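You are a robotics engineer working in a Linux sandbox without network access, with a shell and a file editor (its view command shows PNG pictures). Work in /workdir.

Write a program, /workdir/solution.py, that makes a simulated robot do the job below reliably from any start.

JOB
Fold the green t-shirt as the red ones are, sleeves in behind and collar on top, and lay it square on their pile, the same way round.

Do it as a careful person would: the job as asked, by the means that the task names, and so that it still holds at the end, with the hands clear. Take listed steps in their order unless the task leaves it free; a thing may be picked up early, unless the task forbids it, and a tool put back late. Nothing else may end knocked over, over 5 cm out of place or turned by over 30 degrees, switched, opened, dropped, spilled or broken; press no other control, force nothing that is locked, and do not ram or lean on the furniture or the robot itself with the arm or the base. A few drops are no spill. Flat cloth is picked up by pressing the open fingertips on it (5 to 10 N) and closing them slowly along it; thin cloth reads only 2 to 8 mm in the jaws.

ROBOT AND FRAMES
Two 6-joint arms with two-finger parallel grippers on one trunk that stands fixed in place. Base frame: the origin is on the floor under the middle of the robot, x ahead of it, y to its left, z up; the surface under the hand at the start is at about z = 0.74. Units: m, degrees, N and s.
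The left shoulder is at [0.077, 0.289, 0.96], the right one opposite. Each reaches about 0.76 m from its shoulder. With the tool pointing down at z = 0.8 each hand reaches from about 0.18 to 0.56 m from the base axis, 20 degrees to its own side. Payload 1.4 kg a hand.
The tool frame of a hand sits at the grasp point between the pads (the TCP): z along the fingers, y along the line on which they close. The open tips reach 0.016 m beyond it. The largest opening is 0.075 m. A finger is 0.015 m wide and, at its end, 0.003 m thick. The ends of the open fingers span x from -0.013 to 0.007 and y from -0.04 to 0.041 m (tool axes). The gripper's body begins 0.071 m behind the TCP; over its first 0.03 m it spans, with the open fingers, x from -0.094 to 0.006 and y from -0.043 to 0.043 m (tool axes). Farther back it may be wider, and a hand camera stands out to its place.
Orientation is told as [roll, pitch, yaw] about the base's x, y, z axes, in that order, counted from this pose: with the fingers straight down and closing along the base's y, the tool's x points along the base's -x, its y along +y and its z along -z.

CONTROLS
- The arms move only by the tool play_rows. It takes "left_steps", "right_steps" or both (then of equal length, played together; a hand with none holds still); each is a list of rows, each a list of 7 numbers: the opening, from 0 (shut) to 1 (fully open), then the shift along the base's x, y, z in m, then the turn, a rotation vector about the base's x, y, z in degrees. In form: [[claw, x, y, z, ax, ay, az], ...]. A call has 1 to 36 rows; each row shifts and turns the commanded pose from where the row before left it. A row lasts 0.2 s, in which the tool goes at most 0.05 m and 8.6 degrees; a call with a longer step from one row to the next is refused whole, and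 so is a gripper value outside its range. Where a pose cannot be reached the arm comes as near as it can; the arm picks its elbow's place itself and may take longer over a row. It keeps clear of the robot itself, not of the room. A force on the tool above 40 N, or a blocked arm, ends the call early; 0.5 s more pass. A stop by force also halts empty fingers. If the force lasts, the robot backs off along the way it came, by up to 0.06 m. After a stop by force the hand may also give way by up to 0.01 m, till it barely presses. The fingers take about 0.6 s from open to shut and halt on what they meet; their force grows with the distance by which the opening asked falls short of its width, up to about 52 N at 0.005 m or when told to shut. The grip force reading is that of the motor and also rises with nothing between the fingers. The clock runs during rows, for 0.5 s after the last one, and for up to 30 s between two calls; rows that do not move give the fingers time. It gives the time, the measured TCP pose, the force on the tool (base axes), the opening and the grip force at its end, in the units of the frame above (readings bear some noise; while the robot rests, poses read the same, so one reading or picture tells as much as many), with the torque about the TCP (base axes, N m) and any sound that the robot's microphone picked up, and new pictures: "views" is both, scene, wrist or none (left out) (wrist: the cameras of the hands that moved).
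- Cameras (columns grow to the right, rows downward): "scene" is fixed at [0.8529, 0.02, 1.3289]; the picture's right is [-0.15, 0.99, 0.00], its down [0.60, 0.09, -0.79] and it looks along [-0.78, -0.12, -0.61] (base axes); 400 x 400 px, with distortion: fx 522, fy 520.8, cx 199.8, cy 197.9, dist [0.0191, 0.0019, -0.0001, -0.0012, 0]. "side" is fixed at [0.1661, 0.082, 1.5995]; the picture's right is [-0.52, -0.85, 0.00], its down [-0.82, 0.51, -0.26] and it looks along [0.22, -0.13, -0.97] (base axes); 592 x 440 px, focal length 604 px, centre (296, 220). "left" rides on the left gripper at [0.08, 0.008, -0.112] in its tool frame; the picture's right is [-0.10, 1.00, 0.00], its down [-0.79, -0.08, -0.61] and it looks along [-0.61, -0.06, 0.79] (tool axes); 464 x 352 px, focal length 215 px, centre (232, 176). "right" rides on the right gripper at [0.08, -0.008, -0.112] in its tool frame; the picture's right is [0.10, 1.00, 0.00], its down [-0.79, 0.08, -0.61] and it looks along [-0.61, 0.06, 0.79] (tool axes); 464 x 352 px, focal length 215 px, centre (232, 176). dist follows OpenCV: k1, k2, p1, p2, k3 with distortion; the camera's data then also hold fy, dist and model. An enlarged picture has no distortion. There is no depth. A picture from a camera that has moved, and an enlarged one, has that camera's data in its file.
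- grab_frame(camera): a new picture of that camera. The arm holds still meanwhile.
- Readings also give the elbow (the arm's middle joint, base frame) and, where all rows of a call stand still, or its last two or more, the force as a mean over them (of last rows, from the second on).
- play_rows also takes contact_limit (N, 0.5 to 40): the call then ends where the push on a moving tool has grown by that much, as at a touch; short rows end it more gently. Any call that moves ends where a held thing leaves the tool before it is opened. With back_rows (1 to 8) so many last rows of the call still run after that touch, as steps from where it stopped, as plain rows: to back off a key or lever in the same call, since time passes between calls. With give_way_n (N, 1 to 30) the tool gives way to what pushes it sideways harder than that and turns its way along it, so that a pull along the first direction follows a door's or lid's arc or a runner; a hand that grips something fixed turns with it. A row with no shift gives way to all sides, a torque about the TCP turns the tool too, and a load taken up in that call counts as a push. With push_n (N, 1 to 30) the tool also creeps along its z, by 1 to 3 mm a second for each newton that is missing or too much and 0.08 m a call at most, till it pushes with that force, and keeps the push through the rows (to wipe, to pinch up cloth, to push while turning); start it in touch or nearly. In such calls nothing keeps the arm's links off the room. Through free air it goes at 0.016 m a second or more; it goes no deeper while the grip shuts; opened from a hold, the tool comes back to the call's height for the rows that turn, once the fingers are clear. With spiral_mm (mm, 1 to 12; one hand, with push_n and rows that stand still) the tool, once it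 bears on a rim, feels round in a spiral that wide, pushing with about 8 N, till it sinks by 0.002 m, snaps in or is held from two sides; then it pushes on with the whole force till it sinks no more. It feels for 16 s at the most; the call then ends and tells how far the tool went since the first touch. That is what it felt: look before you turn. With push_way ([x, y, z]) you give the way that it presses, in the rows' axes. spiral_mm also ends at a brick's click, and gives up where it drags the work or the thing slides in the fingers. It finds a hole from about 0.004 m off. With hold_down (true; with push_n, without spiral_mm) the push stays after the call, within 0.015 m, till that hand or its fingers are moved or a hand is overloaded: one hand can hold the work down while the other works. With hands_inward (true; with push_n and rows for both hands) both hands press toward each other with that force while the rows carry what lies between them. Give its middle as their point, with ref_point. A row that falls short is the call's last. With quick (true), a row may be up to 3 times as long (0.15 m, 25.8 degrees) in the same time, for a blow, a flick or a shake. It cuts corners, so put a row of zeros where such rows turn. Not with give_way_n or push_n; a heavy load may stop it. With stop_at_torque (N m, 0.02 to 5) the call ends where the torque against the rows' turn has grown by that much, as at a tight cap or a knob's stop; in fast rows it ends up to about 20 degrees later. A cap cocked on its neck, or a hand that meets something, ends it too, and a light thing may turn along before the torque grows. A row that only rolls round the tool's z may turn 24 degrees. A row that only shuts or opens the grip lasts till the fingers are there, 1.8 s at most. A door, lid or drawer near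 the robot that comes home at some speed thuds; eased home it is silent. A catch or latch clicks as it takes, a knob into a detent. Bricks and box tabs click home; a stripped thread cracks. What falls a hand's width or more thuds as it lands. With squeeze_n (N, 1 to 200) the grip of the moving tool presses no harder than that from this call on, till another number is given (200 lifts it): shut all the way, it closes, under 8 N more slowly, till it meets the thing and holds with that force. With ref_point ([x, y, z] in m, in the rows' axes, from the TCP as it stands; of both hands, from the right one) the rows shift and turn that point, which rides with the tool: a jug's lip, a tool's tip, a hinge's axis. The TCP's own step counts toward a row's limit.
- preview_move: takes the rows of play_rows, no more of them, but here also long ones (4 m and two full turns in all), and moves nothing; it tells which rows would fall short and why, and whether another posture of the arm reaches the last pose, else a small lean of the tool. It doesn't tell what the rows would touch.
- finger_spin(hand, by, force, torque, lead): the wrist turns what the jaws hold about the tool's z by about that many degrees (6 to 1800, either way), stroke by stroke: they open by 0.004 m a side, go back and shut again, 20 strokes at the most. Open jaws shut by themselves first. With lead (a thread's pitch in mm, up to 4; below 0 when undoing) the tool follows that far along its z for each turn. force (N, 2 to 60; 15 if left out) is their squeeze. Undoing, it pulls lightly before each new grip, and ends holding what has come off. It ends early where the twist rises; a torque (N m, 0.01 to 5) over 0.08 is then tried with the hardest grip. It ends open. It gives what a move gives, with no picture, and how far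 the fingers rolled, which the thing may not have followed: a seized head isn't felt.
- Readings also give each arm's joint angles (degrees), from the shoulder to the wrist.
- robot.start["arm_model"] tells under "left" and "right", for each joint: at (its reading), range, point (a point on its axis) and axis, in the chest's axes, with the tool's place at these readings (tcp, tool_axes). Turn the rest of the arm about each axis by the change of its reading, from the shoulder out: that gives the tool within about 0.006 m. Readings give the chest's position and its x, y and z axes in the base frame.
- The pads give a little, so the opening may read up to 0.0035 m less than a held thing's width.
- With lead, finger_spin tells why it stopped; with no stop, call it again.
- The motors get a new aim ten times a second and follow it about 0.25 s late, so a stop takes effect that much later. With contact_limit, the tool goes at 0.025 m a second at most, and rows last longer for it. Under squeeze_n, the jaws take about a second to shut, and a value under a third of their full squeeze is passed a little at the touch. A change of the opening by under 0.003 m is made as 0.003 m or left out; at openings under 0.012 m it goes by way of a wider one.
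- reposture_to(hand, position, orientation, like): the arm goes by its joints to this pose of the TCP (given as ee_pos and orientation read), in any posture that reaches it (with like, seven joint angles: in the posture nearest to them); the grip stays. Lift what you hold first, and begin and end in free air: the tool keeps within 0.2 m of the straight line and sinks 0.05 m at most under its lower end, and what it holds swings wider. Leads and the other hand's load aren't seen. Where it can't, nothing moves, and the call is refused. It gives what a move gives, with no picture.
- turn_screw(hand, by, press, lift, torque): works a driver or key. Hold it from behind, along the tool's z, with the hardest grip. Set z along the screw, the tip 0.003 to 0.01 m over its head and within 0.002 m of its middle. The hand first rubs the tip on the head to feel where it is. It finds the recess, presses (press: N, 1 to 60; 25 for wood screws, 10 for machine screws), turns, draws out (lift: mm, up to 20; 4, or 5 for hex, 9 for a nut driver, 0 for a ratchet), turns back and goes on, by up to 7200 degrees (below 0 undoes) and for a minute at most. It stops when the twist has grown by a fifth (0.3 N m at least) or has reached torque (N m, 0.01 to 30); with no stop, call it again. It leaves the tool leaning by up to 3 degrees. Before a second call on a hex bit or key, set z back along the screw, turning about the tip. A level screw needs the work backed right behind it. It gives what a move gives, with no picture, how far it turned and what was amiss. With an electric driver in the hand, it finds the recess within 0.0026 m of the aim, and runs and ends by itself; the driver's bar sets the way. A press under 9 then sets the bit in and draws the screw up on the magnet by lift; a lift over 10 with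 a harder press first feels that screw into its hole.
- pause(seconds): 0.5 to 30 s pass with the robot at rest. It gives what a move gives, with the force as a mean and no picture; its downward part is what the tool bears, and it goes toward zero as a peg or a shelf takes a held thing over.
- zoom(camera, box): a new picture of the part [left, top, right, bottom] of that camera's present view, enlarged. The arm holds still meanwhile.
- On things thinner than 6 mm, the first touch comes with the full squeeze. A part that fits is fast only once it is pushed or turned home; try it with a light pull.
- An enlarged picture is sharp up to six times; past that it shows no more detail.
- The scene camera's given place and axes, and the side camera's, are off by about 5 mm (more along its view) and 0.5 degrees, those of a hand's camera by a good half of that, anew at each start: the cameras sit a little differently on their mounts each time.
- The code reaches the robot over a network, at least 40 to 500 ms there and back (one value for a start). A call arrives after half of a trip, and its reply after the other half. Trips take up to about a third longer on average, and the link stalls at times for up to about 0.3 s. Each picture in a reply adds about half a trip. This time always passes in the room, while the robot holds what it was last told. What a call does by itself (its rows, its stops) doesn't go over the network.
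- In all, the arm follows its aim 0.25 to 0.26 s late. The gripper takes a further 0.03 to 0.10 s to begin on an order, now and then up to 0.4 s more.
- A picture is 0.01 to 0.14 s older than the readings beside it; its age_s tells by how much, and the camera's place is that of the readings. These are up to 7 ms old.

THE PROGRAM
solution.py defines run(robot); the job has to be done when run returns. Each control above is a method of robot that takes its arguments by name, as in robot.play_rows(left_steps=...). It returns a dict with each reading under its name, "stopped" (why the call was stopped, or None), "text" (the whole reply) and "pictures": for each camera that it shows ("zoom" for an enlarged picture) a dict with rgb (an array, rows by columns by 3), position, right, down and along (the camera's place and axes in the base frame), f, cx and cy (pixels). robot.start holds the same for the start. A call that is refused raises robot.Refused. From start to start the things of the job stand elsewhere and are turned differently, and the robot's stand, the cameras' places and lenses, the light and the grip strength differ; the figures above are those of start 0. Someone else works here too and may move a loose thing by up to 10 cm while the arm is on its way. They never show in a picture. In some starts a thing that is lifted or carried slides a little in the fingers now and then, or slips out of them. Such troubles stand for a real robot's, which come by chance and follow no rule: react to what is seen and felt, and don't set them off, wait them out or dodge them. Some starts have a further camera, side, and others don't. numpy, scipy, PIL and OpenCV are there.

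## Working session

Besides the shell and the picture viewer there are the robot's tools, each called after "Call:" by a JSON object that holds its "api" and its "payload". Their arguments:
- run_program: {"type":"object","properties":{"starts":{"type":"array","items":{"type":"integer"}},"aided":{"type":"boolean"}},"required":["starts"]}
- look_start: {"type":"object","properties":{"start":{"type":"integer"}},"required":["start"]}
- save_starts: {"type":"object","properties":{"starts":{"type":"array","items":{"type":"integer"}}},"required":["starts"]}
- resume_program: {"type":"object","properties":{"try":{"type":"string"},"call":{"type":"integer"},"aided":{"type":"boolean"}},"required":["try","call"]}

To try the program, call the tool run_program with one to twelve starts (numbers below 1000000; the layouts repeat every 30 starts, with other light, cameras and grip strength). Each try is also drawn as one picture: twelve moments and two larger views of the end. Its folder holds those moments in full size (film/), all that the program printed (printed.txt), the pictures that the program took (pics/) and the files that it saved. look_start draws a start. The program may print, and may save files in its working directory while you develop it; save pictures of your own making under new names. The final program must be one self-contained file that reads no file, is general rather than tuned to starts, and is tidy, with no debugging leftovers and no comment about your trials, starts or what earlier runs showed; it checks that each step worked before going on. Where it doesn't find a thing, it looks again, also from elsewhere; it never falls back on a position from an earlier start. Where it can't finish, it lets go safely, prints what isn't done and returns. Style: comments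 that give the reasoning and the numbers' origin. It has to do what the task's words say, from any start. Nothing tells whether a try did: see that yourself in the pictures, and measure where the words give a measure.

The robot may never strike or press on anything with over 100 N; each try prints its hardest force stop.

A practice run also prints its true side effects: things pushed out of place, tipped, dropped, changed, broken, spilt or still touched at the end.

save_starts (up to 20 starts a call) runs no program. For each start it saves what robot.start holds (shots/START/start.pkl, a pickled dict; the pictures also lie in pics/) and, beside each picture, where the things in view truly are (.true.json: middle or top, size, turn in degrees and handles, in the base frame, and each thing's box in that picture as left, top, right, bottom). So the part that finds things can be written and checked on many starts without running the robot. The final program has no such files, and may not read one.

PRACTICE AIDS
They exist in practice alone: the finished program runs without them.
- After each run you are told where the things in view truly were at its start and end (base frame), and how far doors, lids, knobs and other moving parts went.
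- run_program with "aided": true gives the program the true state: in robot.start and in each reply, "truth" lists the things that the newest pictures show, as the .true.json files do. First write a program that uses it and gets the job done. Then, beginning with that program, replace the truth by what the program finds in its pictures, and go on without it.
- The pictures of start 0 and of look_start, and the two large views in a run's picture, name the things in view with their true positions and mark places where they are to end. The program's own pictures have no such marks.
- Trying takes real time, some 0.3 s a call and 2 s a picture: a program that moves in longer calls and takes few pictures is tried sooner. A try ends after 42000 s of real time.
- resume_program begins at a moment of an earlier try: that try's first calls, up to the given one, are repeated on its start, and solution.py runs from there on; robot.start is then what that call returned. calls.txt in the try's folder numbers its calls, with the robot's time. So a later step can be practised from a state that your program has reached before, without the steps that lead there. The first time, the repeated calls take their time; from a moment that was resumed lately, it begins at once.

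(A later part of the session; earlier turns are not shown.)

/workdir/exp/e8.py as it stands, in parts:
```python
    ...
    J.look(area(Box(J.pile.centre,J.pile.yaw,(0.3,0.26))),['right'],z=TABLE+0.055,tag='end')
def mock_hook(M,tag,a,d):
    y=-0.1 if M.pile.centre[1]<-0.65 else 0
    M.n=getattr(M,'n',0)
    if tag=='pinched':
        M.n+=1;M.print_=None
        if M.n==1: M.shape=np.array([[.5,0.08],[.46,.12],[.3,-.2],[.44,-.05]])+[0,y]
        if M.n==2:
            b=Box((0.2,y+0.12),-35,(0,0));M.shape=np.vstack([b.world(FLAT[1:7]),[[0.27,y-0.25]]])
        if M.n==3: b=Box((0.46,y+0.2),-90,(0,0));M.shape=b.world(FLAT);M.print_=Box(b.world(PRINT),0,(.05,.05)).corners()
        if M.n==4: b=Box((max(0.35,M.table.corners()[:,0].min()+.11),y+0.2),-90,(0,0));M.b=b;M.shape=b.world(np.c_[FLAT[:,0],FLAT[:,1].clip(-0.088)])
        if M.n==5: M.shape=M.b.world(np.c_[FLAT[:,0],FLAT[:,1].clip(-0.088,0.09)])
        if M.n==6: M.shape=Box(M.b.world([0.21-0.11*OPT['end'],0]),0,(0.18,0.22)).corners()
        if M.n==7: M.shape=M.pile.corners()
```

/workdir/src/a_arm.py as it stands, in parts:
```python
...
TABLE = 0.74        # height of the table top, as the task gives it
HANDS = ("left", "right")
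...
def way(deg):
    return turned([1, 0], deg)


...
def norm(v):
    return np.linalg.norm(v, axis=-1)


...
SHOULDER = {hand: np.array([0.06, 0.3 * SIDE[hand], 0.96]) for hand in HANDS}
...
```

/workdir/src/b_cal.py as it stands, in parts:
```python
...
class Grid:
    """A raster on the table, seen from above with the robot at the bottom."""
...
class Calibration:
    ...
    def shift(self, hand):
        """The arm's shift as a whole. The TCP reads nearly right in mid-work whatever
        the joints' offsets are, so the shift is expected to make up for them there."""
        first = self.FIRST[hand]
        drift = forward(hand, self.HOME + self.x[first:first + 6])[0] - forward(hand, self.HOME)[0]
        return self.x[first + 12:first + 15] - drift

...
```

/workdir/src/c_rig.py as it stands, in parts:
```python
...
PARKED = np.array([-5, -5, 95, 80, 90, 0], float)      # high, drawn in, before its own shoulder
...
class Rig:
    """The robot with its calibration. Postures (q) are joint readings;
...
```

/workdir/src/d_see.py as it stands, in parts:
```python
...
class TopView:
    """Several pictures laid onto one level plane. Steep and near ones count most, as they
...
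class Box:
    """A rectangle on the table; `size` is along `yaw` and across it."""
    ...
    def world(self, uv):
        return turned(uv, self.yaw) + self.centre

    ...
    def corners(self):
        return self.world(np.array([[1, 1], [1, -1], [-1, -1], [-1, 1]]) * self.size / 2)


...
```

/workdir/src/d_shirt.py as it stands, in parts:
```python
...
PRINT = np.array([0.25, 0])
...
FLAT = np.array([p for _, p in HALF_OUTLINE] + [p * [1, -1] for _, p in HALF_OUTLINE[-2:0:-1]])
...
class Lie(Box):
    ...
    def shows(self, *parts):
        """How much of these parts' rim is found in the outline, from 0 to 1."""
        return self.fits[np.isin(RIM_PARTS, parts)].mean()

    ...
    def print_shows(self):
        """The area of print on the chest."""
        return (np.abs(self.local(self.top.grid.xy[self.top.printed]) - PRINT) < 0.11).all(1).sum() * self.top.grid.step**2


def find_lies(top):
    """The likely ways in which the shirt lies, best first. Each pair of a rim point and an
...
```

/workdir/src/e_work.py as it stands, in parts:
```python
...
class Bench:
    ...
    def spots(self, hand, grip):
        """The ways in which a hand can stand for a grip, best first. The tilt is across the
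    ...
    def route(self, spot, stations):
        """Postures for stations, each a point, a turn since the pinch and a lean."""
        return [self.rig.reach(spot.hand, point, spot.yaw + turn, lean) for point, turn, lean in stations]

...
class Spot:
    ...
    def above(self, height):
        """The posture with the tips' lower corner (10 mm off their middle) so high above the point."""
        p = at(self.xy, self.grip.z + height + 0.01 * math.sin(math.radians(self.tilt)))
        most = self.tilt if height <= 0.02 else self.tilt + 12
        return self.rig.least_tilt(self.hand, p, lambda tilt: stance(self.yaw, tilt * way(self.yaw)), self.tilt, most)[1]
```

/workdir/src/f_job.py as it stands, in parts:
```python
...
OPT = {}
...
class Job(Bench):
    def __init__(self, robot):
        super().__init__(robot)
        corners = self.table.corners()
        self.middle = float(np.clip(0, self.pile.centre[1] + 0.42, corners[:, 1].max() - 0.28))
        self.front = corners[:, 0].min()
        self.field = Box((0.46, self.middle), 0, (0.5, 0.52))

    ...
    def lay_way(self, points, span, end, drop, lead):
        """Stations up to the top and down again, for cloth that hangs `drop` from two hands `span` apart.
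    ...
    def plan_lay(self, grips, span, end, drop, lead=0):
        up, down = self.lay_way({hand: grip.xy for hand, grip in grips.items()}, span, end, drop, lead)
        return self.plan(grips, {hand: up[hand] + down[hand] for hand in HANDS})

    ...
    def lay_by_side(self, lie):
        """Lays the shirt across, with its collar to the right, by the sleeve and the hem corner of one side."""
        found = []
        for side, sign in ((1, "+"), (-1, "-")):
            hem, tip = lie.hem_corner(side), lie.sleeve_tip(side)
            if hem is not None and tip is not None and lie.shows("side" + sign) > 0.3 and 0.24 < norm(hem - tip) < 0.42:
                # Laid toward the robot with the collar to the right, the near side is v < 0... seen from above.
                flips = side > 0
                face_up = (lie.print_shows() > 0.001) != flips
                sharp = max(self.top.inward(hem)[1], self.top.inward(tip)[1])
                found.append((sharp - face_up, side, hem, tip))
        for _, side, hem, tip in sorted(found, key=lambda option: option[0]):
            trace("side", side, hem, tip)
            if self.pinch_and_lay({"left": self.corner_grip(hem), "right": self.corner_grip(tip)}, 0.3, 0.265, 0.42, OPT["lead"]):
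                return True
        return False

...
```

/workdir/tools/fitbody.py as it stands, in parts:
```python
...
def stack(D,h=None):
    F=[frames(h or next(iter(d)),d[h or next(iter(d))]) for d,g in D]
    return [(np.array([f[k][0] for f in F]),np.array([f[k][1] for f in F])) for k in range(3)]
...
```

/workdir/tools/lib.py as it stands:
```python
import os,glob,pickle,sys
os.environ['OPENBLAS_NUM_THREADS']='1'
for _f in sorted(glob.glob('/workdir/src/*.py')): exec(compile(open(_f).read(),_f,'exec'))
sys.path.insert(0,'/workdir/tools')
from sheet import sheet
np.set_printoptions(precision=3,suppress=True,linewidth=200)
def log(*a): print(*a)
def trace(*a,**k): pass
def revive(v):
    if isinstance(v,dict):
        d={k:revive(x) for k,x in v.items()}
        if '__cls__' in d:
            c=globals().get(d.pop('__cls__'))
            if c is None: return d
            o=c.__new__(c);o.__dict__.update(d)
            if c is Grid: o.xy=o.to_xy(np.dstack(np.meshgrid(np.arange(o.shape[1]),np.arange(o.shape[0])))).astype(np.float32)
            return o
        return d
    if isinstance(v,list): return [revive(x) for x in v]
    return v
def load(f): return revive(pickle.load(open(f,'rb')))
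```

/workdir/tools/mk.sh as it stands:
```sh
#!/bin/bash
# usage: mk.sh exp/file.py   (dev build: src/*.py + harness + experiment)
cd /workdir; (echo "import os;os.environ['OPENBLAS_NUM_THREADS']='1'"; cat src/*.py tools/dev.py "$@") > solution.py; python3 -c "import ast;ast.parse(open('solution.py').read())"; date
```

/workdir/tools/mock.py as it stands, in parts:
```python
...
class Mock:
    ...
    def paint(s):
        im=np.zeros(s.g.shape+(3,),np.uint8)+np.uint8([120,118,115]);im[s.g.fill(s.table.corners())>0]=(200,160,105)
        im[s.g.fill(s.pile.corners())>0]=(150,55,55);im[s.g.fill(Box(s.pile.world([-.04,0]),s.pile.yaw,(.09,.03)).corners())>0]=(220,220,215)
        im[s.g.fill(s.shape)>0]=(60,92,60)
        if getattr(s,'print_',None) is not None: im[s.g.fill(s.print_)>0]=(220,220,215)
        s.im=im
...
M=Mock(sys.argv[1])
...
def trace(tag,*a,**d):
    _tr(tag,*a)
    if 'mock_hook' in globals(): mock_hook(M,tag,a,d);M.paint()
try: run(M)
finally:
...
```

View /workdir/v/a.png

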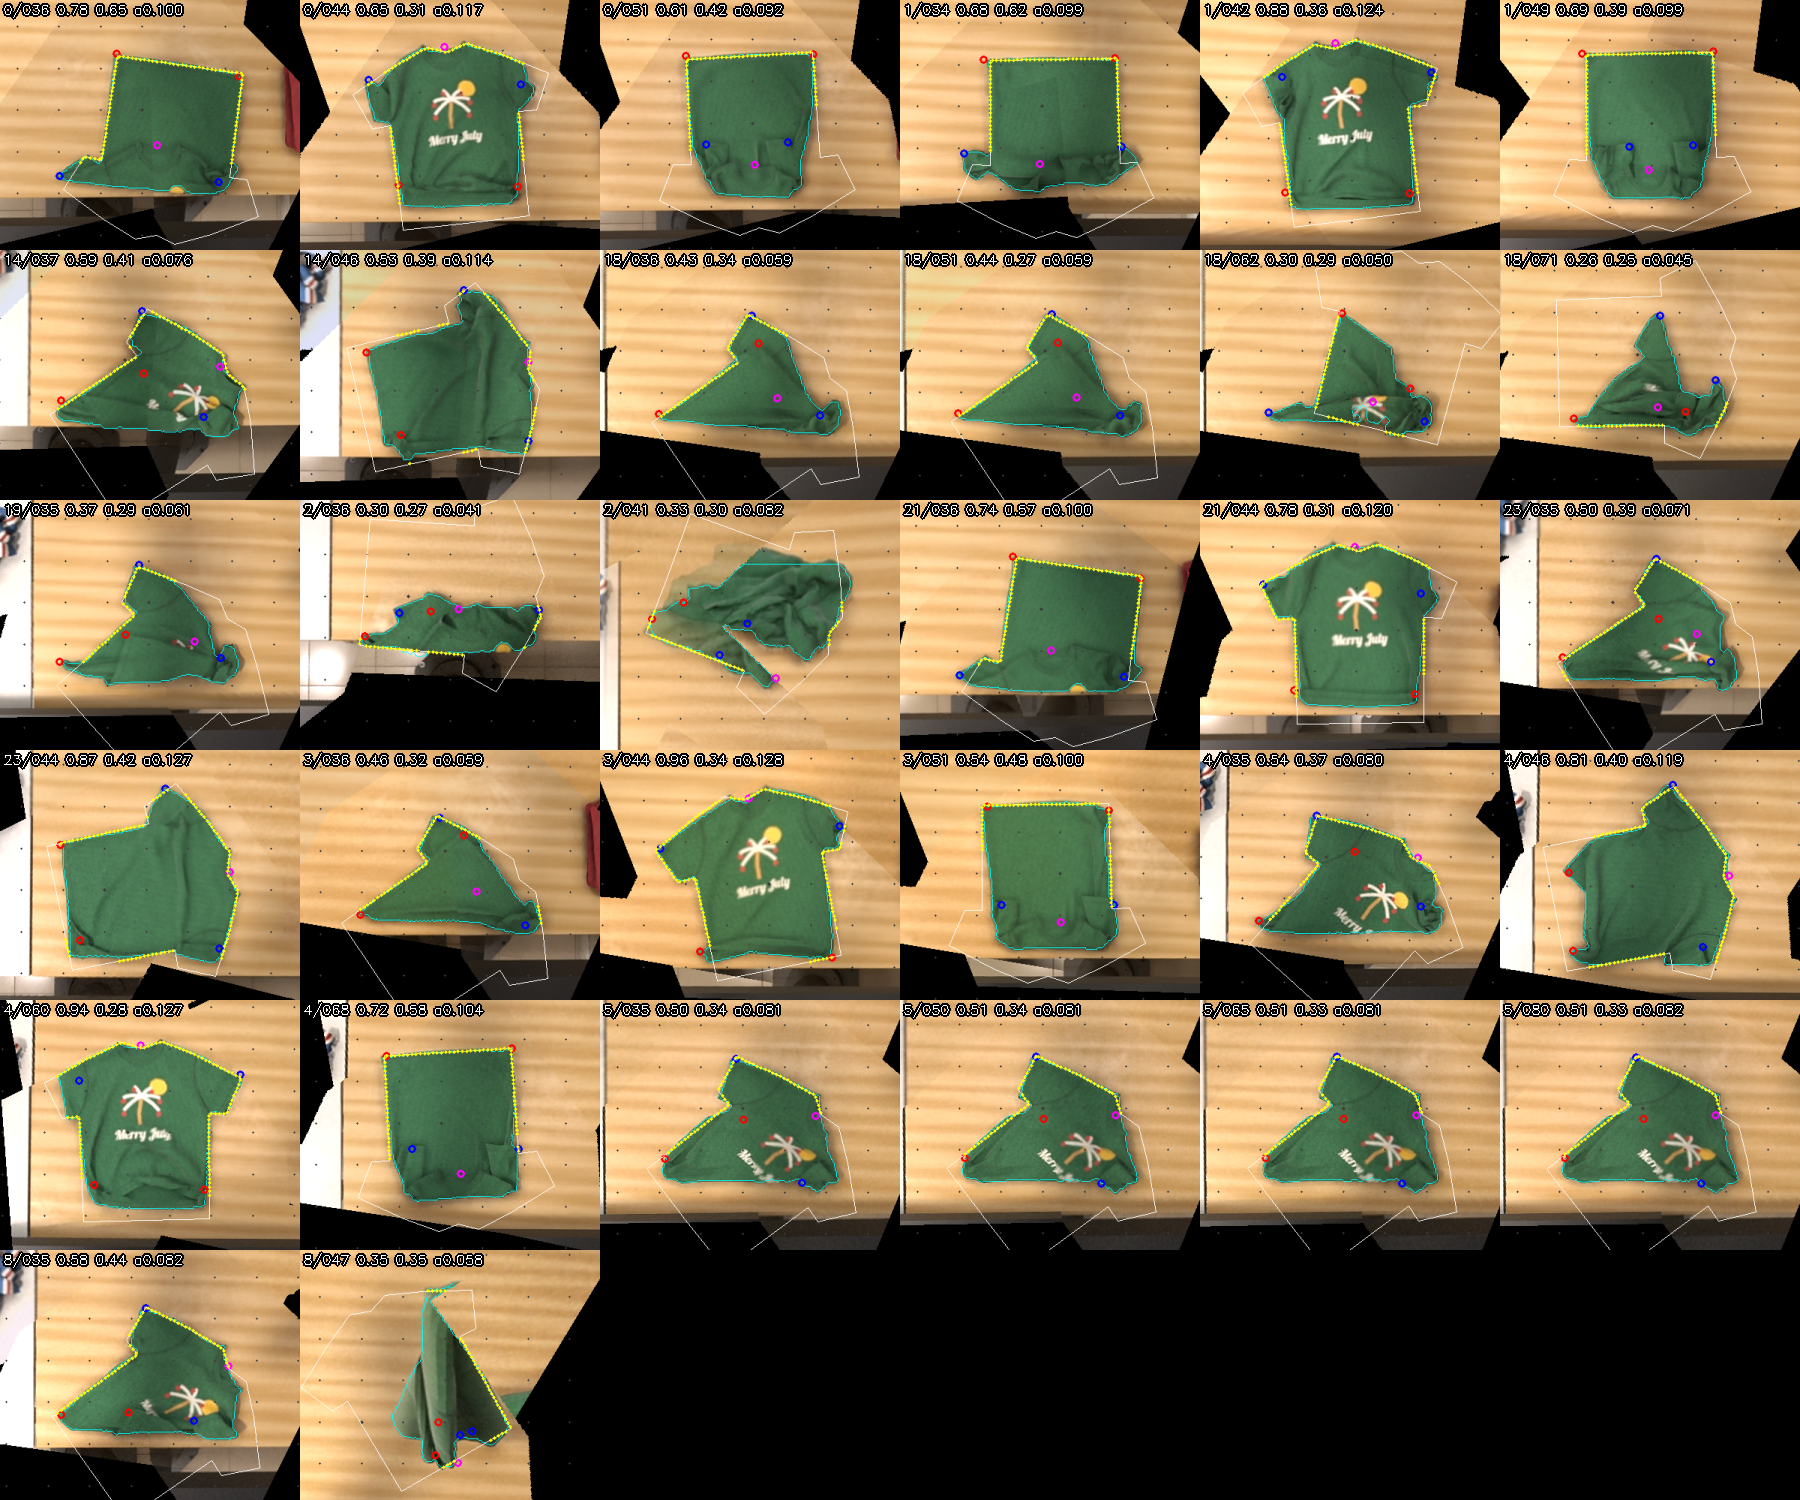

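```bash
cd /workdir && cat > tools/off.py <<'EOF'
# offline Job from a run folder (no robot): job(folder), job.load_top(trace)
exec(open('/workdir/tools/tops.py').read().split("if __name__")[0])
class Still:
    def __init__(s):
        s.start={}
        for h in HANDS: s.start[h+'_joint angles']=np.insert(PARKED,2,0);s.start[h+'_gripper_width']=0
def job(folder):
    d=load(glob.glob(folder+'/tr_*_room.pkl')[0])
    J=Job.__new__(Job);J.rig=rig=Rig(Still());rig.calibration.x=d['x'];rig.shift={h:rig.calibration.shift(h) for h in HANDS}
    J.table,J.pile=d['table'],d['pile']
    for k in range(4):
        normal = way(J.table.yaw + 90 * k);point = J.table.centre - normal * J.table.size[k % 2] / 2
        if min((SHOULDER[hand][:2] - point) @ normal for hand in HANDS) > 0.2: rig.walls.append((point, normal))
    J.grid=Grid((0.45, 0), (0.42, 0.75), 0.003);J.room_views=d['views'];J.lay_out()
    return J
def load_top(J,f):
    d=load(f);J.top=TopView(d['views'],J.grid,d.get('z',TABLE+0.003));return J.top
EOF
python3 - <<'EOF'
import re
s=open('/workdir/src/f_job.py').read()
s=s.replace("""        super().__init__(robot)
        corners""","""        super().__init__(robot)
        self.lay_out()

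    def lay_out(self):
        corners""")
open('/workdir/src/f_job.py','w').write(s)
EOF
cat > /tmp/t1.py <<'EOF'
exec(open('/workdir/tools/off.py').read())
OPT.update(lead=0.05,line=0.4)
for f in sorted(glob.glob('runs/010_start*/tr_03*laid.pkl')+glob.glob('runs/010_start*/tr_04*laid.pkl')):
    J=job(os.path.dirname(f));top=load_top(J,f);lie=find_lies(top)[0]
    out=[]
    def pal(grips,span,end,drop,lead=0):
        up,down=J.lay_way({h:g.xy for h,g in grips.items()},span,end,drop,lead)
        sp=J.plan_lay(grips,span,end,drop,lead)
        info={h:(g.xy.round(2).tolist(),len(J.spots(h,g)),''.join('x' if q is None else '.' for q in J.route(J.spots(h,g)[0],up[h]+down[h])) if J.spots(h,g) else '') for h,g in grips.items()}
        out.append((bool(sp),info));return False
    J.pinch_and_lay=pal
    J.lay_by_side(lie)
    print(f.split('start')[1][:10],round(lie.merit,2),round(lie.yaw),'print',round(lie.print_shows(),4),'mid',round(J.middle,2),round(J.front,2))
    for o in out: print('    ',o)
EOF
python3 /tmp/t1.py
```

```text
0/tr_036_l 0.78 172 print 0.0 mid 0.0 0.19
     (False, {'left': ([0.51, 0.05], 16, '..........'), 'right': ([0.24, 0.18], 7, 'x.........')})
0/tr_044_l 0.65 6 print 0.0067 mid 0.0 0.19
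     (True, {'left': ([0.25, -0.11], 14, '..........'), 'right': ([0.56, -0.14], 13, '..........')})
     (False, {'left': ([0.24, 0.12], 16, '..........'), 'right': ([0.51, 0.21], 0, '')})
1/tr_034_l 0.68 -179 print 0.0 mid 0.0 0.14
     (True, {'left': ([0.5, -0.16], 6, '..........'), 'right': ([0.27, -0.21], 16, '..........')})
     (False, {'left': ([0.5, 0.11], 15, '..........'), 'right': ([0.25, 0.17], 13, 'x.........')})
1/tr_042_l 0.88 7 print 0.006 mid 0.0 0.14
     (True, {'left': ([0.26, -0.13], 15, '..........'), 'right': ([0.56, -0.18], 16, '..........')})
     (False, {'left': ([0.25, 0.13], 15, '..........'), 'right': ([0.54, 0.19], 0, '')})
1/tr_049_l 0.69 -179 print 0.0 mid 0.0 0.14
14/tr_037_ 0.59 -57 print 0.0035 mid -0.06 0.24
     (True, {'left': ([0.27, 0.15], 16, '..........'), 'right': ([0.5, -0.05], 16, '..........')})
14/tr_046_ 0.53 -77 print 0.0 mid -0.06 0.24
     (True, {'left': ([0.49, 0.15], 15, '..........'), 'right': ([0.62, -0.1], 7, '..........')})
     (True, {'left': ([0.28, 0.11], 17, '..........'), 'right': ([0.26, -0.2], 16, '..........')})
18/tr_036_ 0.43 -56 print 0.0 mid 0.0 0.14
     (True, {'left': ([0.24, 0.19], 15, '..........'), 'right': ([0.47, -0.01], 17, '..........')})
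19/tr_035_ 0.37 -48 print 0.0004 mid 0.0 0.14
     (True, {'left': ([0.25, 0.19], 15, '..........'), 'right': ([0.47, 0.03], 10, '..........')})
2/tr_036_l 0.3 -95 print 0.0 mid -0.1 0.29
     (True, {'left': ([0.29, 0.1], 15, '..........'), 'right': ([0.29, -0.2], 16, '..........')})
2/tr_041_l 0.33 -110 print 0.0 mid -0.1 0.29
     (False, {'left': ([0.72, 0.06], 0, ''), 'right': ([0.59, -0.2], 10, '..........')})
21/tr_036_ 0.74 172 print 0.0 mid 0.0 0.18
     (False, {'left': ([0.51, 0.05], 15, '..........'), 'right': ([0.24, 0.18], 11, '..........')})
21/tr_044_ 0.78 1 print 0.0052 mid 0.0 0.18
     (True, {'left': ([0.24, -0.13], 11, '..........'), 'right': ([0.53, -0.16], 16, '..........')})
     (False, {'left': ([0.24, 0.11], 12, '..........'), 'right': ([0.5, 0.21], 0, '')})
23/tr_035_ 0.5 -57 print 0.0036 mid -0.1 0.19
     (True, {'left': ([0.25, 0.1], 15, '..........'), 'right': ([0.49, -0.1], 16, '..........')})
23/tr_044_ 0.87 -78 print 0.0 mid -0.1 0.19
     (True, {'left': ([0.5, 0.09], 15, '..........'), 'right': ([0.63, -0.15], 8, '..........')})
     (True, {'left': ([0.26, 0.07], 17, '..........'), 'right': ([0.25, -0.26], 14, '..........')})
3/tr_036_l 0.46 -56 print 0.0 mid 0.0 0.18
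     (True, {'left': ([0.25, 0.19], 16, '..........'), 'right': ([0.47, 0.02], 17, '..........')})
3/tr_044_l 0.96 11 print 0.0052 mid 0.0 0.18
     (False, {'left': ([0.23, -0.13], 16, '..........'), 'right': ([0.57, -0.14], 11, '..........')})
     (False, {'left': ([0.23, 0.13], 10, '..........'), 'right': ([0.48, 0.25], 0, '')})
4/tr_035_l 0.54 -42 print 0.0051 mid -0.05 0.14
     (True, {'left': ([0.24, 0.15], 13, '..........'), 'right': ([0.48, 0.02], 9, '..........')})
4/tr_046_l 0.81 -79 print 0.0 mid -0.05 0.14
     (True, {'left': ([0.44, 0.14], 15, '..........'), 'right': ([0.63, -0.09], 8, '..........')})
     (True, {'left': ([0.23, 0.13], 8, '..........'), 'right': ([0.23, -0.18], 5, '..........')})
5/tr_035_l 0.5 -53 print 0.0046 mid 0.0 0.13
     (True, {'left': ([0.25, 0.18], 16, '..........'), 'right': ([0.5, 0.02], 10, '..........')})
8/tr_035_l 0.58 -55 print 0.0047 mid -0.06 0.19
     (True, {'left': ([0.27, 0.16], 16, '..........'), 'right': ([0.51, -0.03], 12, '..........')})
8/tr_047_l 0.35 30 print 0.0 mid -0.06 0.19
     (False, {'left': ([0.39, -0.33], 0, ''), 'right': ([0.72, -0.21], 0, '')})
```

```bash
cd /workdir && python3 - <<'EOF'
s=open('/workdir/exp/e8.py').read()
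s=s[:s.index('def mock_hook')]
open('/workdir/exp/e8.py','w').write(s)
s=open('/workdir/tools/mock.py').read()
s=s.replace("""    if 'mock_hook' in globals(): mock_hook(M,tag,a,d);M.paint()
""","""    if tag=='pinched': mock_hook(M,a,d);M.paint()
def mock_hook(M,a,d):
    import inspect
    fr={f.function:f.frame for f in inspect.stack()};J=fr['pinch'].f_locals['self'];y=J.middle;M.print_=None
    def up(b): M.shape=b.world(FLAT);M.print_=Box(b.world(PRINT),0,(.05,.05)).corners()
    if 'spread' in fr:
        M.n=getattr(M,'n',0)+1
        if M.n%2: M.shape=np.array([[.5,0.08],[.46,.12],[.3,-.2],[.44,-.05]])+[0,y]
        else: b=Box((0.14,y+0.11),-55,(0,0));M.shape=np.vstack([b.world(FLAT[1:6]),[[0.27,y-0.22]]])
    elif 'lay_by_side' in fr: up(Box((0.44,y+0.2),-85,(0,0)))
    elif 'lay_by_hem' in fr: up(Box((0.2,y),3,(0,0)))
    elif 'turn_over' in fr: M.b=b=Box((max(0.35,M.table.corners()[:,0].min()+.11),y+0.2),-90,(0,0));M.shape=b.world(np.c_[FLAT[:,0],FLAT[:,1].clip(-0.088)])
    elif 'fold_far_side' in fr: M.shape=M.b.world(np.c_[FLAT[:,0],FLAT[:,1].clip(-0.088,0.09)])
    elif 'fold_in_half' in fr: M.shape=Box(M.b.world([0.21-0.11*OPT['end'],0]),0,(0.18,0.22)).corners()
    elif 'onto_pile' in fr: M.shape=M.pile.corners()
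""")
open('/workdir/tools/mock.py','w').write(s)
s=open('/workdir/src/f_job.py').read()
s=s.replace("""            if hem is not None and tip is not None and lie.shows("side" + sign) > 0.3 and 0.24 < norm(hem - tip) < 0.42:
                # Laid toward the robot with the collar to the right, the near side is v < 0... seen from above.
                flips""","""            if hem is None or tip is None or lie.shows("side" + sign) < 0.3 or lie.shows("shoulder" + sign, "neck" + sign) < 0.25:
                continue
            if 0.24 < norm(hem - tip) < 0.42:
                # With the collar to the right, side 1 is the far one; brought near, it turns the shirt over.
                flips""")
open('/workdir/src/f_job.py','w').write(s)
EOF
sed -i 's/print(f.split(.start.)\[1\]\[:10\],/print(f.split("start")[1][:10],[round(lie.shows(*[p+s for p in P]),2) for s in "+-" for P in (["side"],["sleeve"],["shoulder","neck"])],/' /tmp/t1.py; sed -i 's/    for o in out: print.*/    print("      ",[o[0] for o in out])/' /tmp/t1.py;  python3 /tmp/t1.py | sed 's/np.float64//g' | paste - -; tools/mk.sh exp/e8.py; V=0 python3 tools/mock.py 0 v | cut -c1-220 | grep -v play_rows | tail -32
```

```text
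0/tr_036_l [(0.87), (0.0), (0.0), (0.97), (0.23), (0.0)] 0.78 172 print 0.0 mid 0.0 0.19	       []
0/tr_044_l [(0.61), (0.29), (0.89), (0.44), (0.25), (0.97)] 0.65 6 print 0.0067 mid 0.0 0.19	       [True, False]
1/tr_034_l [(0.84), (0.02), (0.0), (0.88), (0.01), (0.0)] 0.68 -179 print 0.0 mid 0.0 0.14	       []
1/tr_042_l [(0.71), (0.24), (0.97), (0.72), (0.75), (0.93)] 0.88 7 print 0.006 mid 0.0 0.14	       [True, False]
1/tr_049_l [(0.77), (0.0), (0.0), (0.87), (0.0), (0.0)] 0.69 -179 print 0.0 mid 0.0 0.14	       []
14/tr_037_ [(0.89), (0.75), (0.9), (0.0), (0.0), (0.43)] 0.59 -57 print 0.0035 mid -0.06 0.24	       [True]
14/tr_046_ [(0.39), (0.43), (0.87), (0.3), (0.26), (0.5)] 0.53 -77 print 0.0 mid -0.06 0.24	       [True, True]
18/tr_036_ [(0.87), (0.87), (0.01), (0.0), (0.0), (0.01)] 0.43 -56 print 0.0 mid 0.0 0.14	       []
19/tr_035_ [(0.68), (0.84), (0.02), (0.0), (0.0), (0.0)] 0.37 -48 print 0.0004 mid 0.0 0.14	       []
2/tr_036_l [(0.0), (0.0), (0.0), (0.83), (0.02), (0.56)] 0.3 -95 print 0.0 mid -0.1 0.29	       [True]
2/tr_041_l [(0.0), (0.03), (0.5), (0.81), (0.0), (0.19)] 0.33 -110 print 0.0 mid -0.1 0.29	       []
21/tr_036_ [(0.75), (0.0), (0.0), (0.94), (0.23), (0.0)] 0.74 172 print 0.0 mid 0.0 0.18	       []
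21/tr_044_ [(0.64), (0.81), (0.85), (0.54), (0.19), (0.94)] 0.78 1 print 0.0052 mid 0.0 0.18	       [True, False]
23/tr_035_ [(0.9), (0.93), (0.15), (0.0), (0.0), (0.0)] 0.5 -57 print 0.0036 mid -0.1 0.19	       []
23/tr_044_ [(0.76), (0.59), (0.94), (0.53), (0.32), (0.94)] 0.87 -78 print 0.0 mid -0.1 0.19	       [True, True]
3/tr_036_l [(0.77), (0.86), (0.03), (0.0), (0.0), (0.37)] 0.46 -56 print 0.0 mid 0.0 0.18	       []
3/tr_044_l [(0.68), (0.86), (0.65), (0.67), (0.57), (0.92)] 0.96 11 print 0.0052 mid 0.0 0.18	       [False, False]
4/tr_035_l [(0.54), (0.87), (0.93), (0.0), (0.02), (0.56)] 0.54 -42 print 0.0051 mid -0.05 0.14	       [True]
4/tr_046_l [(0.44), (0.84), (0.9), (0.74), (0.29), (0.89)] 0.81 -79 print 0.0 mid -0.05 0.14	       [True, True]
5/tr_035_l [(0.67), (0.86), (0.94), (0.0), (0.0), (0.02)] 0.5 -53 print 0.0046 mid 0.0 0.13	       [True]
8/tr_035_l [(0.88), (0.84), (0.93), (0.0), (0.0), (0.12)] 0.58 -55 print 0.0047 mid -0.06 0.19	       [True]
8/tr_047_l [(0.0), (0.0), (0.0), (0.93), (0.21), (0.0)] 0.35 30 print 0.0 mid -0.06 0.19	       []
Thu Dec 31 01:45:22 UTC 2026
   # pinched {'right': (array([ 0.449, -0.133,  0.741]), array([ 0.46 , -0.124]), -46, 0.0, 0.003)}
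   # trail 1 0.0145
   # hover
   # pinched {'left': (array([0.452, 0.102, 0.74 ]), array([0.464, 0.1  ]), -84, 0.0, 0.003)}
   # stretch 0.433 0.433 [0.003, 0.003]
   # stretch 0.463 0.463 [0.003, 0.003]
   # stretch 0.493 0.468 [0.003, 0.003]
   # laid 2 0.0546
   # lie 0.5 -55 0.055
   # turn_over? 0.0 [np.float64(0.42), np.float64(0.45)] 0.348 {'left': array([0.228, 0.133]), 'right': array([ 0.427, -0.153])}
   # hover
   # pinched {'left': (array([0.266, 0.172, 0.74 ]), array([0.271, 0.172]), -75, 0.0, 0.003)}
   # trail 1 0.0144
   # hover
   # pinched {'right': (array([ 0.317, -0.168,  0.74 ]), array([ 0.323, -0.168]), 58, 0.0, 0.003)}
   # stretch 0.466 0.466 [0.003, 0.003]
   # stretch 0.496 0.496 [0.003, 0.003]
   # stretch 0.526 0.5 [0.003, 0.003]
   # laid 2 0.0546
   # lie 0.5 -55 0.055
   # turn_over? 0.0 [np.float64(0.42), np.float64(0.45)] 0.348 {'left': array([0.228, 0.133]), 'right': array([ 0.427, -0.153])}
   # hover
   # pinched {'right': (array([ 0.278, -0.201,  0.74 ]), array([ 0.281, -0.202]), 58, 0.0, 0.003)}
   # trail 1 0.0145
   # hover
   # pinched {'left': (array([0.452, 0.102, 0.74 ]), array([0.464, 0.1  ]), -84, 0.0, 0.003)}
   # stretch 0.433 0.433 [0.003, 0.003]
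   # stretch 0.463 0.463 [0.003, 0.003]
   # stretch 0.493 0.468 [0.003, 0.003]
   # laid 2 0.0546

time 220.6 calls 103 cpu 5.803373485
```

```bash
cd /workdir && python3 - <<'EOF'
s=open('/workdir/src/f_job.py').read()
s=s.replace("""lie.shows("side" + sign) < 0.3 or lie.shows("shoulder" + sign, "neck" + sign) < 0.25:
                continue
            if 0.24 < norm(hem - tip) < 0.42:""","""lie.shows("side" + sign) < 0.3:
                continue
            if lie.shows("sleeve" + sign) + lie.shows("shoulder" + sign, "neck" + sign) > 0.65 and 0.24 < norm(hem - tip) < 0.42:""")
open('/workdir/src/f_job.py','w').write(s)
EOF
tools/mk.sh exp/e8.py; V=0 python3 tools/mock.py 0 v | cut -c1-220 | grep -v play_rows | tail -32
```

```text
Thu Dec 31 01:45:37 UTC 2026
   # stretch 0.345 0.345 [0.003, 0.003]
   # stretch 0.375 0.356 [0.003, 0.003]
   # stretch 0.405 0.381 [0.003, 0.003]
   # laid 2 0.1397
   # lie 1.52 -85 0.14
   # turn_over? 0.003 [np.float64(0.97), np.float64(0.98)] 0.356 {'left': array([0.527, 0.184]), 'right': array([ 0.557, -0.171])}
   # hover
   # pinched {'left': (array([0.511, 0.184, 0.741]), array([0.527, 0.184]), -85, 0.0, 0.003), 'right': (array([ 0.54 , -0.171,  0.741]), array([ 0.557, -0.171]), 95, 0.0, 0.003)}
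   # stretch 0.35 0.35 [0.003, 0.003]
   # stretch 0.38 0.38 [0.003, 0.003]
   # stretch 0.41 0.402 [0.003, 0.003]
   # stretch 0.44 0.403 [0.003, 0.003]
   # over 2 0.1071
   # lie 0.93 -90 0.107
   # near fold -0.085 -0.085 rough 0.0
   # hover
   # pinched {'left': (array([0.475, 0.182, 0.741]), array([0.491, 0.182]), -90, 0.0, 0.003), 'right': (array([ 0.547, -0.137,  0.742]), array([ 0.568, -0.13 ]), -20, 13.0, 0.003)}
   # folded {'left': (array([0.409, 0.186, 0.752]), array([0.409, 0.186]), 0.003), 'right': (array([ 0.332, -0.134,  0.752]), array([ 0.332, -0.134]), 0.003)}
   # strip 2 0.0739
   # box {'centre': array([ 0.351, -0.01 ]), 'yaw': np.float64(-90.21228372970093), 'size': array([0.42 , 0.174])}
   # hover
   # pinched {'right': (array([ 0.347, -0.205,  0.74 ]), array([ 0.35 , -0.202]), 0, 0.0, 0.003)}
   # folded {'right': (array([0.352, 0.182, 0.762]), array([0.352, 0.182]), 0.003)}
   # half 2 0.0388
   # box {'centre': array([0.35, 0.1 ]), 'yaw': np.float64(89.93831597145793), 'size': array([0.214, 0.176])}
   # pile {'centre': array([ 0.408, -0.428]), 'yaw': 0.0, 'size': array([0.216, 0.184])}
   # hover
   # pinched {'right': (array([ 0.345, -0.004,  0.74 ]), array([0.35 , 0.005]), 0, 0.0, 0.003)}
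   # carried [ 0.309 -0.428  0.796] [ 0.309 -0.428] 0.003
   # end 1 0.0356

time 150.5999999999999 calls 70 cpu 5.377970728
```

```bash
cd /workdir && for L in "2 2" "9 9" "27 27" "0 5" "2 19" "9 14"; do set -- $L; echo == $L; V=$2 python3 tools/mock.py $1 v | cut -c1-150 | grep -E '!!|no plan|time|Error|EXC|# (over|strip|half|end|carried|laid)' | tr '\n' ';'; echo; done
```

```text
== 2 2
   # laid 2 0.0621;   # laid 2 0.1457;   # over 2 0.1069;   # strip 2 0.0735;   # half 2 0.0391;   # carried [ 0.4   -0.725  0.796] [ 0.4   -0.725] 0.003;   # end 1 0.0235;time 146.39999999999995 calls 70 cpu 5.528328475;
== 9 9
   # laid 2 0.0544;   # laid 2 0.1397;   # over 2 0.1071;   # strip 2 0.0739;   # half 2 0.0388;   # carried [ 0.27  -0.476  0.796] [ 0.27  -0.476] 0.003;   # end 1 0.0356;time 149.5999999999999 calls 70 cpu 5.481538995;
== 27 27
   # laid 2 0.0544;   # laid 2 0.1411;   # over 2 0.1073;   # strip 2 0.075;   # half 2 0.0385;   # carried [ 0.367 -0.719  0.796] [ 0.367 -0.719] 0.003;   # end 1 0.0258;time 144.59999999999994 calls 70 cpu 5.355137686;
== 0 5
   # laid 2 0.0544;   # laid 2 0.1397;   # over 2 0.1071;   # strip 2 0.0739;   # half 2 0.0392;   # carried [ 0.323 -0.427  0.796] [ 0.323 -0.427] 0.003;   # end 1 0.0356;time 147.79999999999995 calls 70 cpu 5.16379454;
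== 2 19
   # laid 2 0.0621;   # laid 2 0.1457;   # over 2 0.1069;   # strip 2 0.0735;   # half 2 0.0398;   # carried [ 0.398 -0.719  0.796] [ 0.398 -0.719] 0.003;   # end 1 0.0255;time 147.39999999999992 calls 70 cpu 4.632598487;
== 9 14
   # laid 2 0.0544;   # laid 2 0.1397;   # over 2 0.1071;   # strip 2 0.0739;   # half 2 0.0392;   # carried [ 0.26  -0.479  0.796] [ 0.26  -0.479] 0.003;   # end 1 0.036;time 147.19999999999993 calls 70 cpu 4.490750534;
```

Call:
{"api": "run_program", "payload": {"starts": [0,7,11,12,13,14,17,18,22,27,28,29], "aided": true}}

```text
start 0: the program ran to its end; ended at 156 s after 71 calls; force stops 0; side effects: party tee is still touched; picture: runs/012_start0/film.png
truly, at the start (base frame, m): green t-shirt middle [0.445, 0.033, 0.767], its own corners (two of the hem, then the upper outer ends) [[0.434, 0.119, 0.742], [0.435, 0.077, 0.742], [0.497, -0.016, 0.741], [0.393, 0.094, 0.751]], the middle of its top edge [0.438, 0.127, 0.743], 24% lying open; folded red t-shirt middle [0.41, -0.431, 0.771], turned -89.0 degrees; folded red t-shirt middle [0.42, -0.427, 0.75], turned -91.0 degrees
truly, at the end (base frame, m): green t-shirt middle [0.342, 0.311, 0.8], its own corners (two of the hem, then the upper outer ends) [[0.232, 0.402, 0.746], [0.294, 0.324, 1.026], [0.358, 0.24, 0.76], [0.444, 0.186, 0.748]], the middle of its top edge [0.381, 0.242, 0.763], 19% lying open; folded red t-shirt middle [0.41, -0.431, 0.771], turned -89.0 degrees; folded red t-shirt middle [0.42, -0.427, 0.75], turned -91.0 degrees

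start 7: the program ran to its end; ended at 172 s after 77 calls; force stops 0; side effects: none; picture: runs/012_start7/film.png
truly, at the start (base frame, m): green t-shirt middle [0.397, -0.072, 0.767], its own corners (two of the hem, then the upper outer ends) [[0.41, 0.014, 0.742], [0.399, -0.027, 0.742], [0.433, -0.133, 0.741], [0.364, 0.002, 0.751]], the middle of its top edge [0.416, 0.02, 0.743], 24% lying open; folded red t-shirt middle [0.41, -0.531, 0.771], turned -89.0 degrees; folded red t-shirt middle [0.42, -0.527, 0.75], turned -91.0 degrees
truly, at the end (base frame, m): green t-shirt middle [0.441, -0.525, 0.803], its own corners (two of the hem, then the upper outer ends) [[0.441, -0.5, 0.783], [0.542, -0.488, 0.745], [0.421, -0.619, 0.784], [0.468, -0.505, 0.783]], the middle of its top edge [0.369, -0.526, 0.783], 24% lying open; folded red t-shirt middle [0.41, -0.531, 0.771], turned -89.0 degrees; folded red t-shirt middle [0.42, -0.527, 0.75], turned -91.0 degrees

start 11: the program ran to its end; ended at 158 s after 77 calls; force stops 0; side effects: none; picture: runs/012_start11/film.png
truly, at the start (base frame, m): green t-shirt middle [0.329, -0.13, 0.767], its own corners (two of the hem, then the upper outer ends) [[0.318, -0.044, 0.742], [0.319, -0.086, 0.742], [0.381, -0.179, 0.741], [0.277, -0.069, 0.751]], the middle of its top edge [0.322, -0.037, 0.743], 24% lying open; folded red t-shirt middle [0.36, -0.581, 0.771], turned -89.0 degrees; folded red t-shirt middle [0.37, -0.577, 0.75], turned -91.0 degrees
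truly, at the end (base frame, m): green t-shirt middle [0.479, -0.15, 0.753], its own corners (two of the hem, then the upper outer ends) [[0.41, -0.19, 0.742], [0.231, -0.137, 0.753], [0.464, -0.206, 0.744], [0.687, -0.091, 0.744]], the middle of its top edge [0.571, -0.155, 0.742], 43% lying open

start 12: the program ran to its end; ended at 213 s after 91 calls; force stops 0; side effects: party tee is still touched; picture: runs/012_start12/film.png
truly, at the start (base frame, m): green t-shirt middle [0.387, 0.017, 0.767], its own corners (two of the hem, then the upper outer ends) [[0.424, 0.096, 0.742], [0.403, 0.06, 0.742], [0.405, -0.052, 0.741], [0.376, 0.097, 0.751]], the middle of its top edge [0.431, 0.1, 0.743], 24% lying open; folded red t-shirt middle [0.41, -0.431, 0.771], turned -89.0 degrees; folded red t-shirt middle [0.42, -0.427, 0.75], turned -91.0 degrees
truly, at the end (base frame, m): green t-shirt middle [0.404, 0.158, 0.927], its own corners (two of the hem, then the upper outer ends) [[0.413, 0.183, 1.206], [0.467, 0.151, 0.92], [0.423, 0.066, 0.741], [0.357, 0.113, 0.867]], the middle of its top edge [0.352, 0.207, 0.782], 12% lying open

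start 13: the program ran to its end; ended at 165 s after 86 calls; force stops 0; side effects: none; picture: runs/012_start13/film.png
truly, at the start (base frame, m): green t-shirt middle [0.433, -0.117, 0.767], its own corners (two of the hem, then the upper outer ends) [[0.401, -0.036, 0.742], [0.413, -0.076, 0.742], [0.495, -0.151, 0.741], [0.368, -0.069, 0.751]], the middle of its top edge [0.403, -0.028, 0.743], 24% lying open; folded red t-shirt middle [0.41, -0.581, 0.771], turned -89.0 degrees; folded red t-shirt middle [0.42, -0.577, 0.75], turned -91.0 degrees
truly, at the end (base frame, m): green t-shirt middle [0.431, 0.001, 0.745], its own corners (two of the hem, then the upper outer ends) [[0.273, 0.164, 0.759], [0.271, -0.122, 0.746], [0.515, -0.243, 0.743], [0.552, 0.126, 0.751]], the middle of its top edge [0.618, 0.0, 0.742], 84% lying open

start 14: the program ran to its end; ended at 124 s after 54 calls; force stops 0; side effects: none; picture: runs/012_start14/film.png
truly, at the start (base frame, m): green t-shirt middle [0.501, -0.298, 0.767], its own corners (two of the hem, then the upper outer ends) [[0.523, -0.213, 0.742], [0.508, -0.253, 0.742], [0.53, -0.363, 0.741], [0.476, -0.221, 0.751]], the middle of its top edge [0.53, -0.208, 0.743], 24% lying open; folded red t-shirt middle [0.46, -0.681, 0.771], turned -89.0 degrees; folded red t-shirt middle [0.47, -0.677, 0.75], turned -91.0 degrees
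truly, at the end (base frame, m): green t-shirt middle [0.422, -0.036, 0.748], its own corners (two of the hem, then the upper outer ends) [[0.263, 0.113, 0.76], [0.287, -0.197, 0.762], [0.591, -0.211, 0.746], [0.499, 0.044, 0.758]], the middle of its top edge [0.534, -0.016, 0.77], 68% lying open
EXC TypeError("unsupported operand type(s) for -: 'float' and 'NoneType'")

start 17: the program ran to its end; ended at 188 s after 100 calls; force stops 1, the hardest at 106 N; side effects: party tee is still touched; picture: runs/012_start17/film.png
truly, at the start (base frame, m): green t-shirt middle [0.52, -0.099, 0.767], its own corners (two of the hem, then the upper outer ends) [[0.509, -0.013, 0.742], [0.511, -0.055, 0.742], [0.572, -0.149, 0.741], [0.469, -0.037, 0.751]], the middle of its top edge [0.514, -0.006, 0.743], 24% lying open; folded red t-shirt middle [0.46, -0.581, 0.771], turned -89.0 degrees; folded red t-shirt middle [0.47, -0.577, 0.75], turned -91.0 degrees
truly, at the end (base frame, m): green t-shirt middle [0.294, -0.251, 0.824], its own corners (two of the hem, then the upper outer ends) [[0.319, -0.105, 0.751], [0.234, -0.207, 0.714], [0.391, -0.207, 0.752], [0.357, -0.273, 0.943]], the middle of its top edge [0.301, -0.297, 0.917], 24% lying open; folded red t-shirt middle [0.46, -0.581, 0.771], turned -89.0 degrees; folded red t-shirt middle [0.47, -0.577, 0.75], turned -91.0 degrees

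start 18: the program ran to its end; ended at 198 s after 84 calls; force stops 1, the hardest at 51 N; side effects: none; picture: runs/012_start18/film.png
truly, at the start (base frame, m): green t-shirt middle [0.327, -0.148, 0.767], its own corners (two of the hem, then the upper outer ends) [[0.351, -0.064, 0.742], [0.335, -0.103, 0.742], [0.355, -0.213, 0.741], [0.304, -0.071, 0.751]], the middle of its top edge [0.358, -0.059, 0.743], 24% lying open; folded red t-shirt middle [0.36, -0.581, 0.771], turned -89.0 degrees; folded red t-shirt middle [0.37, -0.577, 0.75], turned -91.0 degrees
truly, at the end (base frame, m): green t-shirt middle [0.451, 0.018, 0.745], its own corners (two of the hem, then the upper outer ends) [[0.265, 0.151, 0.749], [0.236, -0.149, 0.748], [0.548, -0.161, 0.741], [0.538, 0.257, 0.748]], the middle of its top edge [0.649, 0.026, 0.742], 94% lying open

start 22: the program ran to its end; ended at 224 s after 98 calls; force stops 0; side effects: none; picture: runs/012_start22/film.png
truly, at the start (base frame, m): green t-shirt middle [0.368, -0.036, 0.767], its own corners (two of the hem, then the upper outer ends) [[0.398, 0.045, 0.742], [0.38, 0.007, 0.742], [0.391, -0.104, 0.741], [0.351, 0.042, 0.751]], the middle of its top edge [0.405, 0.05, 0.743], 24% lying open; folded red t-shirt middle [0.36, -0.481, 0.771], turned -89.0 degrees; folded red t-shirt middle [0.37, -0.477, 0.75], turned -91.0 degrees
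truly, at the end (base frame, m): green t-shirt middle [0.421, -0.03, 0.746], its own corners (two of the hem, then the upper outer ends) [[0.576, 0.157, 0.743], [0.296, 0.175, 0.759], [0.255, -0.178, 0.763], [0.648, -0.047, 0.741]], the middle of its top edge [0.438, -0.193, 0.742], 81% lying open

start 27: the program ran to its end; ended at 101 s after 43 calls; force stops 1, the hardest at 40 N; side effects: none; picture: runs/012_start27/film.png
truly, at the start (base frame, m): green t-shirt middle [0.492, -0.352, 0.767], its own corners (two of the hem, then the upper outer ends) [[0.497, -0.265, 0.742], [0.491, -0.307, 0.742], [0.534, -0.409, 0.741], [0.452, -0.282, 0.751]], the middle of its top edge [0.502, -0.259, 0.743], 24% lying open; folded red t-shirt middle [0.46, -0.731, 0.771], turned -89.0 degrees; folded red t-shirt middle [0.47, -0.727, 0.75], turned -91.0 degrees
truly, at the end (base frame, m): green t-shirt middle [0.371, -0.16, 0.749], its own corners (two of the hem, then the upper outer ends) [[0.539, -0.039, 0.743], [0.267, 0.094, 0.753], [0.46, -0.122, 0.741], [0.439, -0.351, 0.746]], the middle of its top edge [0.353, -0.267, 0.758], 53% lying open
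EXC Trouble("the hands don't get over the cloth")

start 28: the program ran to its end; ended at 260 s after 95 calls; force stops 0; side effects: none; picture: runs/012_start28/film.png
truly, at the start (base frame, m): green t-shirt middle [0.362, -0.212, 0.767], its own corners (two of the hem, then the upper outer ends) [[0.397, -0.132, 0.742], [0.376, -0.169, 0.742], [0.38, -0.281, 0.741], [0.349, -0.132, 0.751]], the middle of its top edge [0.404, -0.128, 0.743], 24% lying open; folded red t-shirt middle [0.41, -0.681, 0.771], turned -89.0 degrees; folded red t-shirt middle [0.42, -0.677, 0.75], turned -91.0 degrees
truly, at the end (base frame, m): green t-shirt middle [0.401, -0.062, 0.748], its own corners (two of the hem, then the upper outer ends) [[0.316, 0.084, 0.751], [0.422, 0.016, 0.742], [0.66, -0.088, 0.747], [0.249, -0.221, 0.764]], the middle of its top edge [0.447, -0.23, 0.742], 71% lying open

start 29: the program ran to its end; ended at 117 s after 56 calls; force stops 1, the hardest at 54 N; side effects: none; picture: runs/012_start29/film.png
truly, at the start (base frame, m): green t-shirt middle [0.409, 0.033, 0.767], its own corners (two of the hem, then the upper outer ends) [[0.423, 0.119, 0.742], [0.412, 0.079, 0.742], [0.444, -0.029, 0.741], [0.377, 0.107, 0.751]], the middle of its top edge [0.429, 0.125, 0.743], 24% lying open; folded red t-shirt middle [0.41, -0.431, 0.771], turned -89.0 degrees; folded red t-shirt middle [0.42, -0.427, 0.75], turned -91.0 degrees
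truly, at the end (base frame, m): green t-shirt middle [0.423, -0.064, 0.748], its own corners (two of the hem, then the upper outer ends) [[0.341, 0.141, 0.758], [0.239, -0.139, 0.758], [0.488, -0.287, 0.745], [0.593, 0.037, 0.746]], the middle of its top edge [0.534, -0.122, 0.766], 68% lying open
EXC TypeError("unsupported operand type(s) for -: 'float' and 'NoneType'")
```

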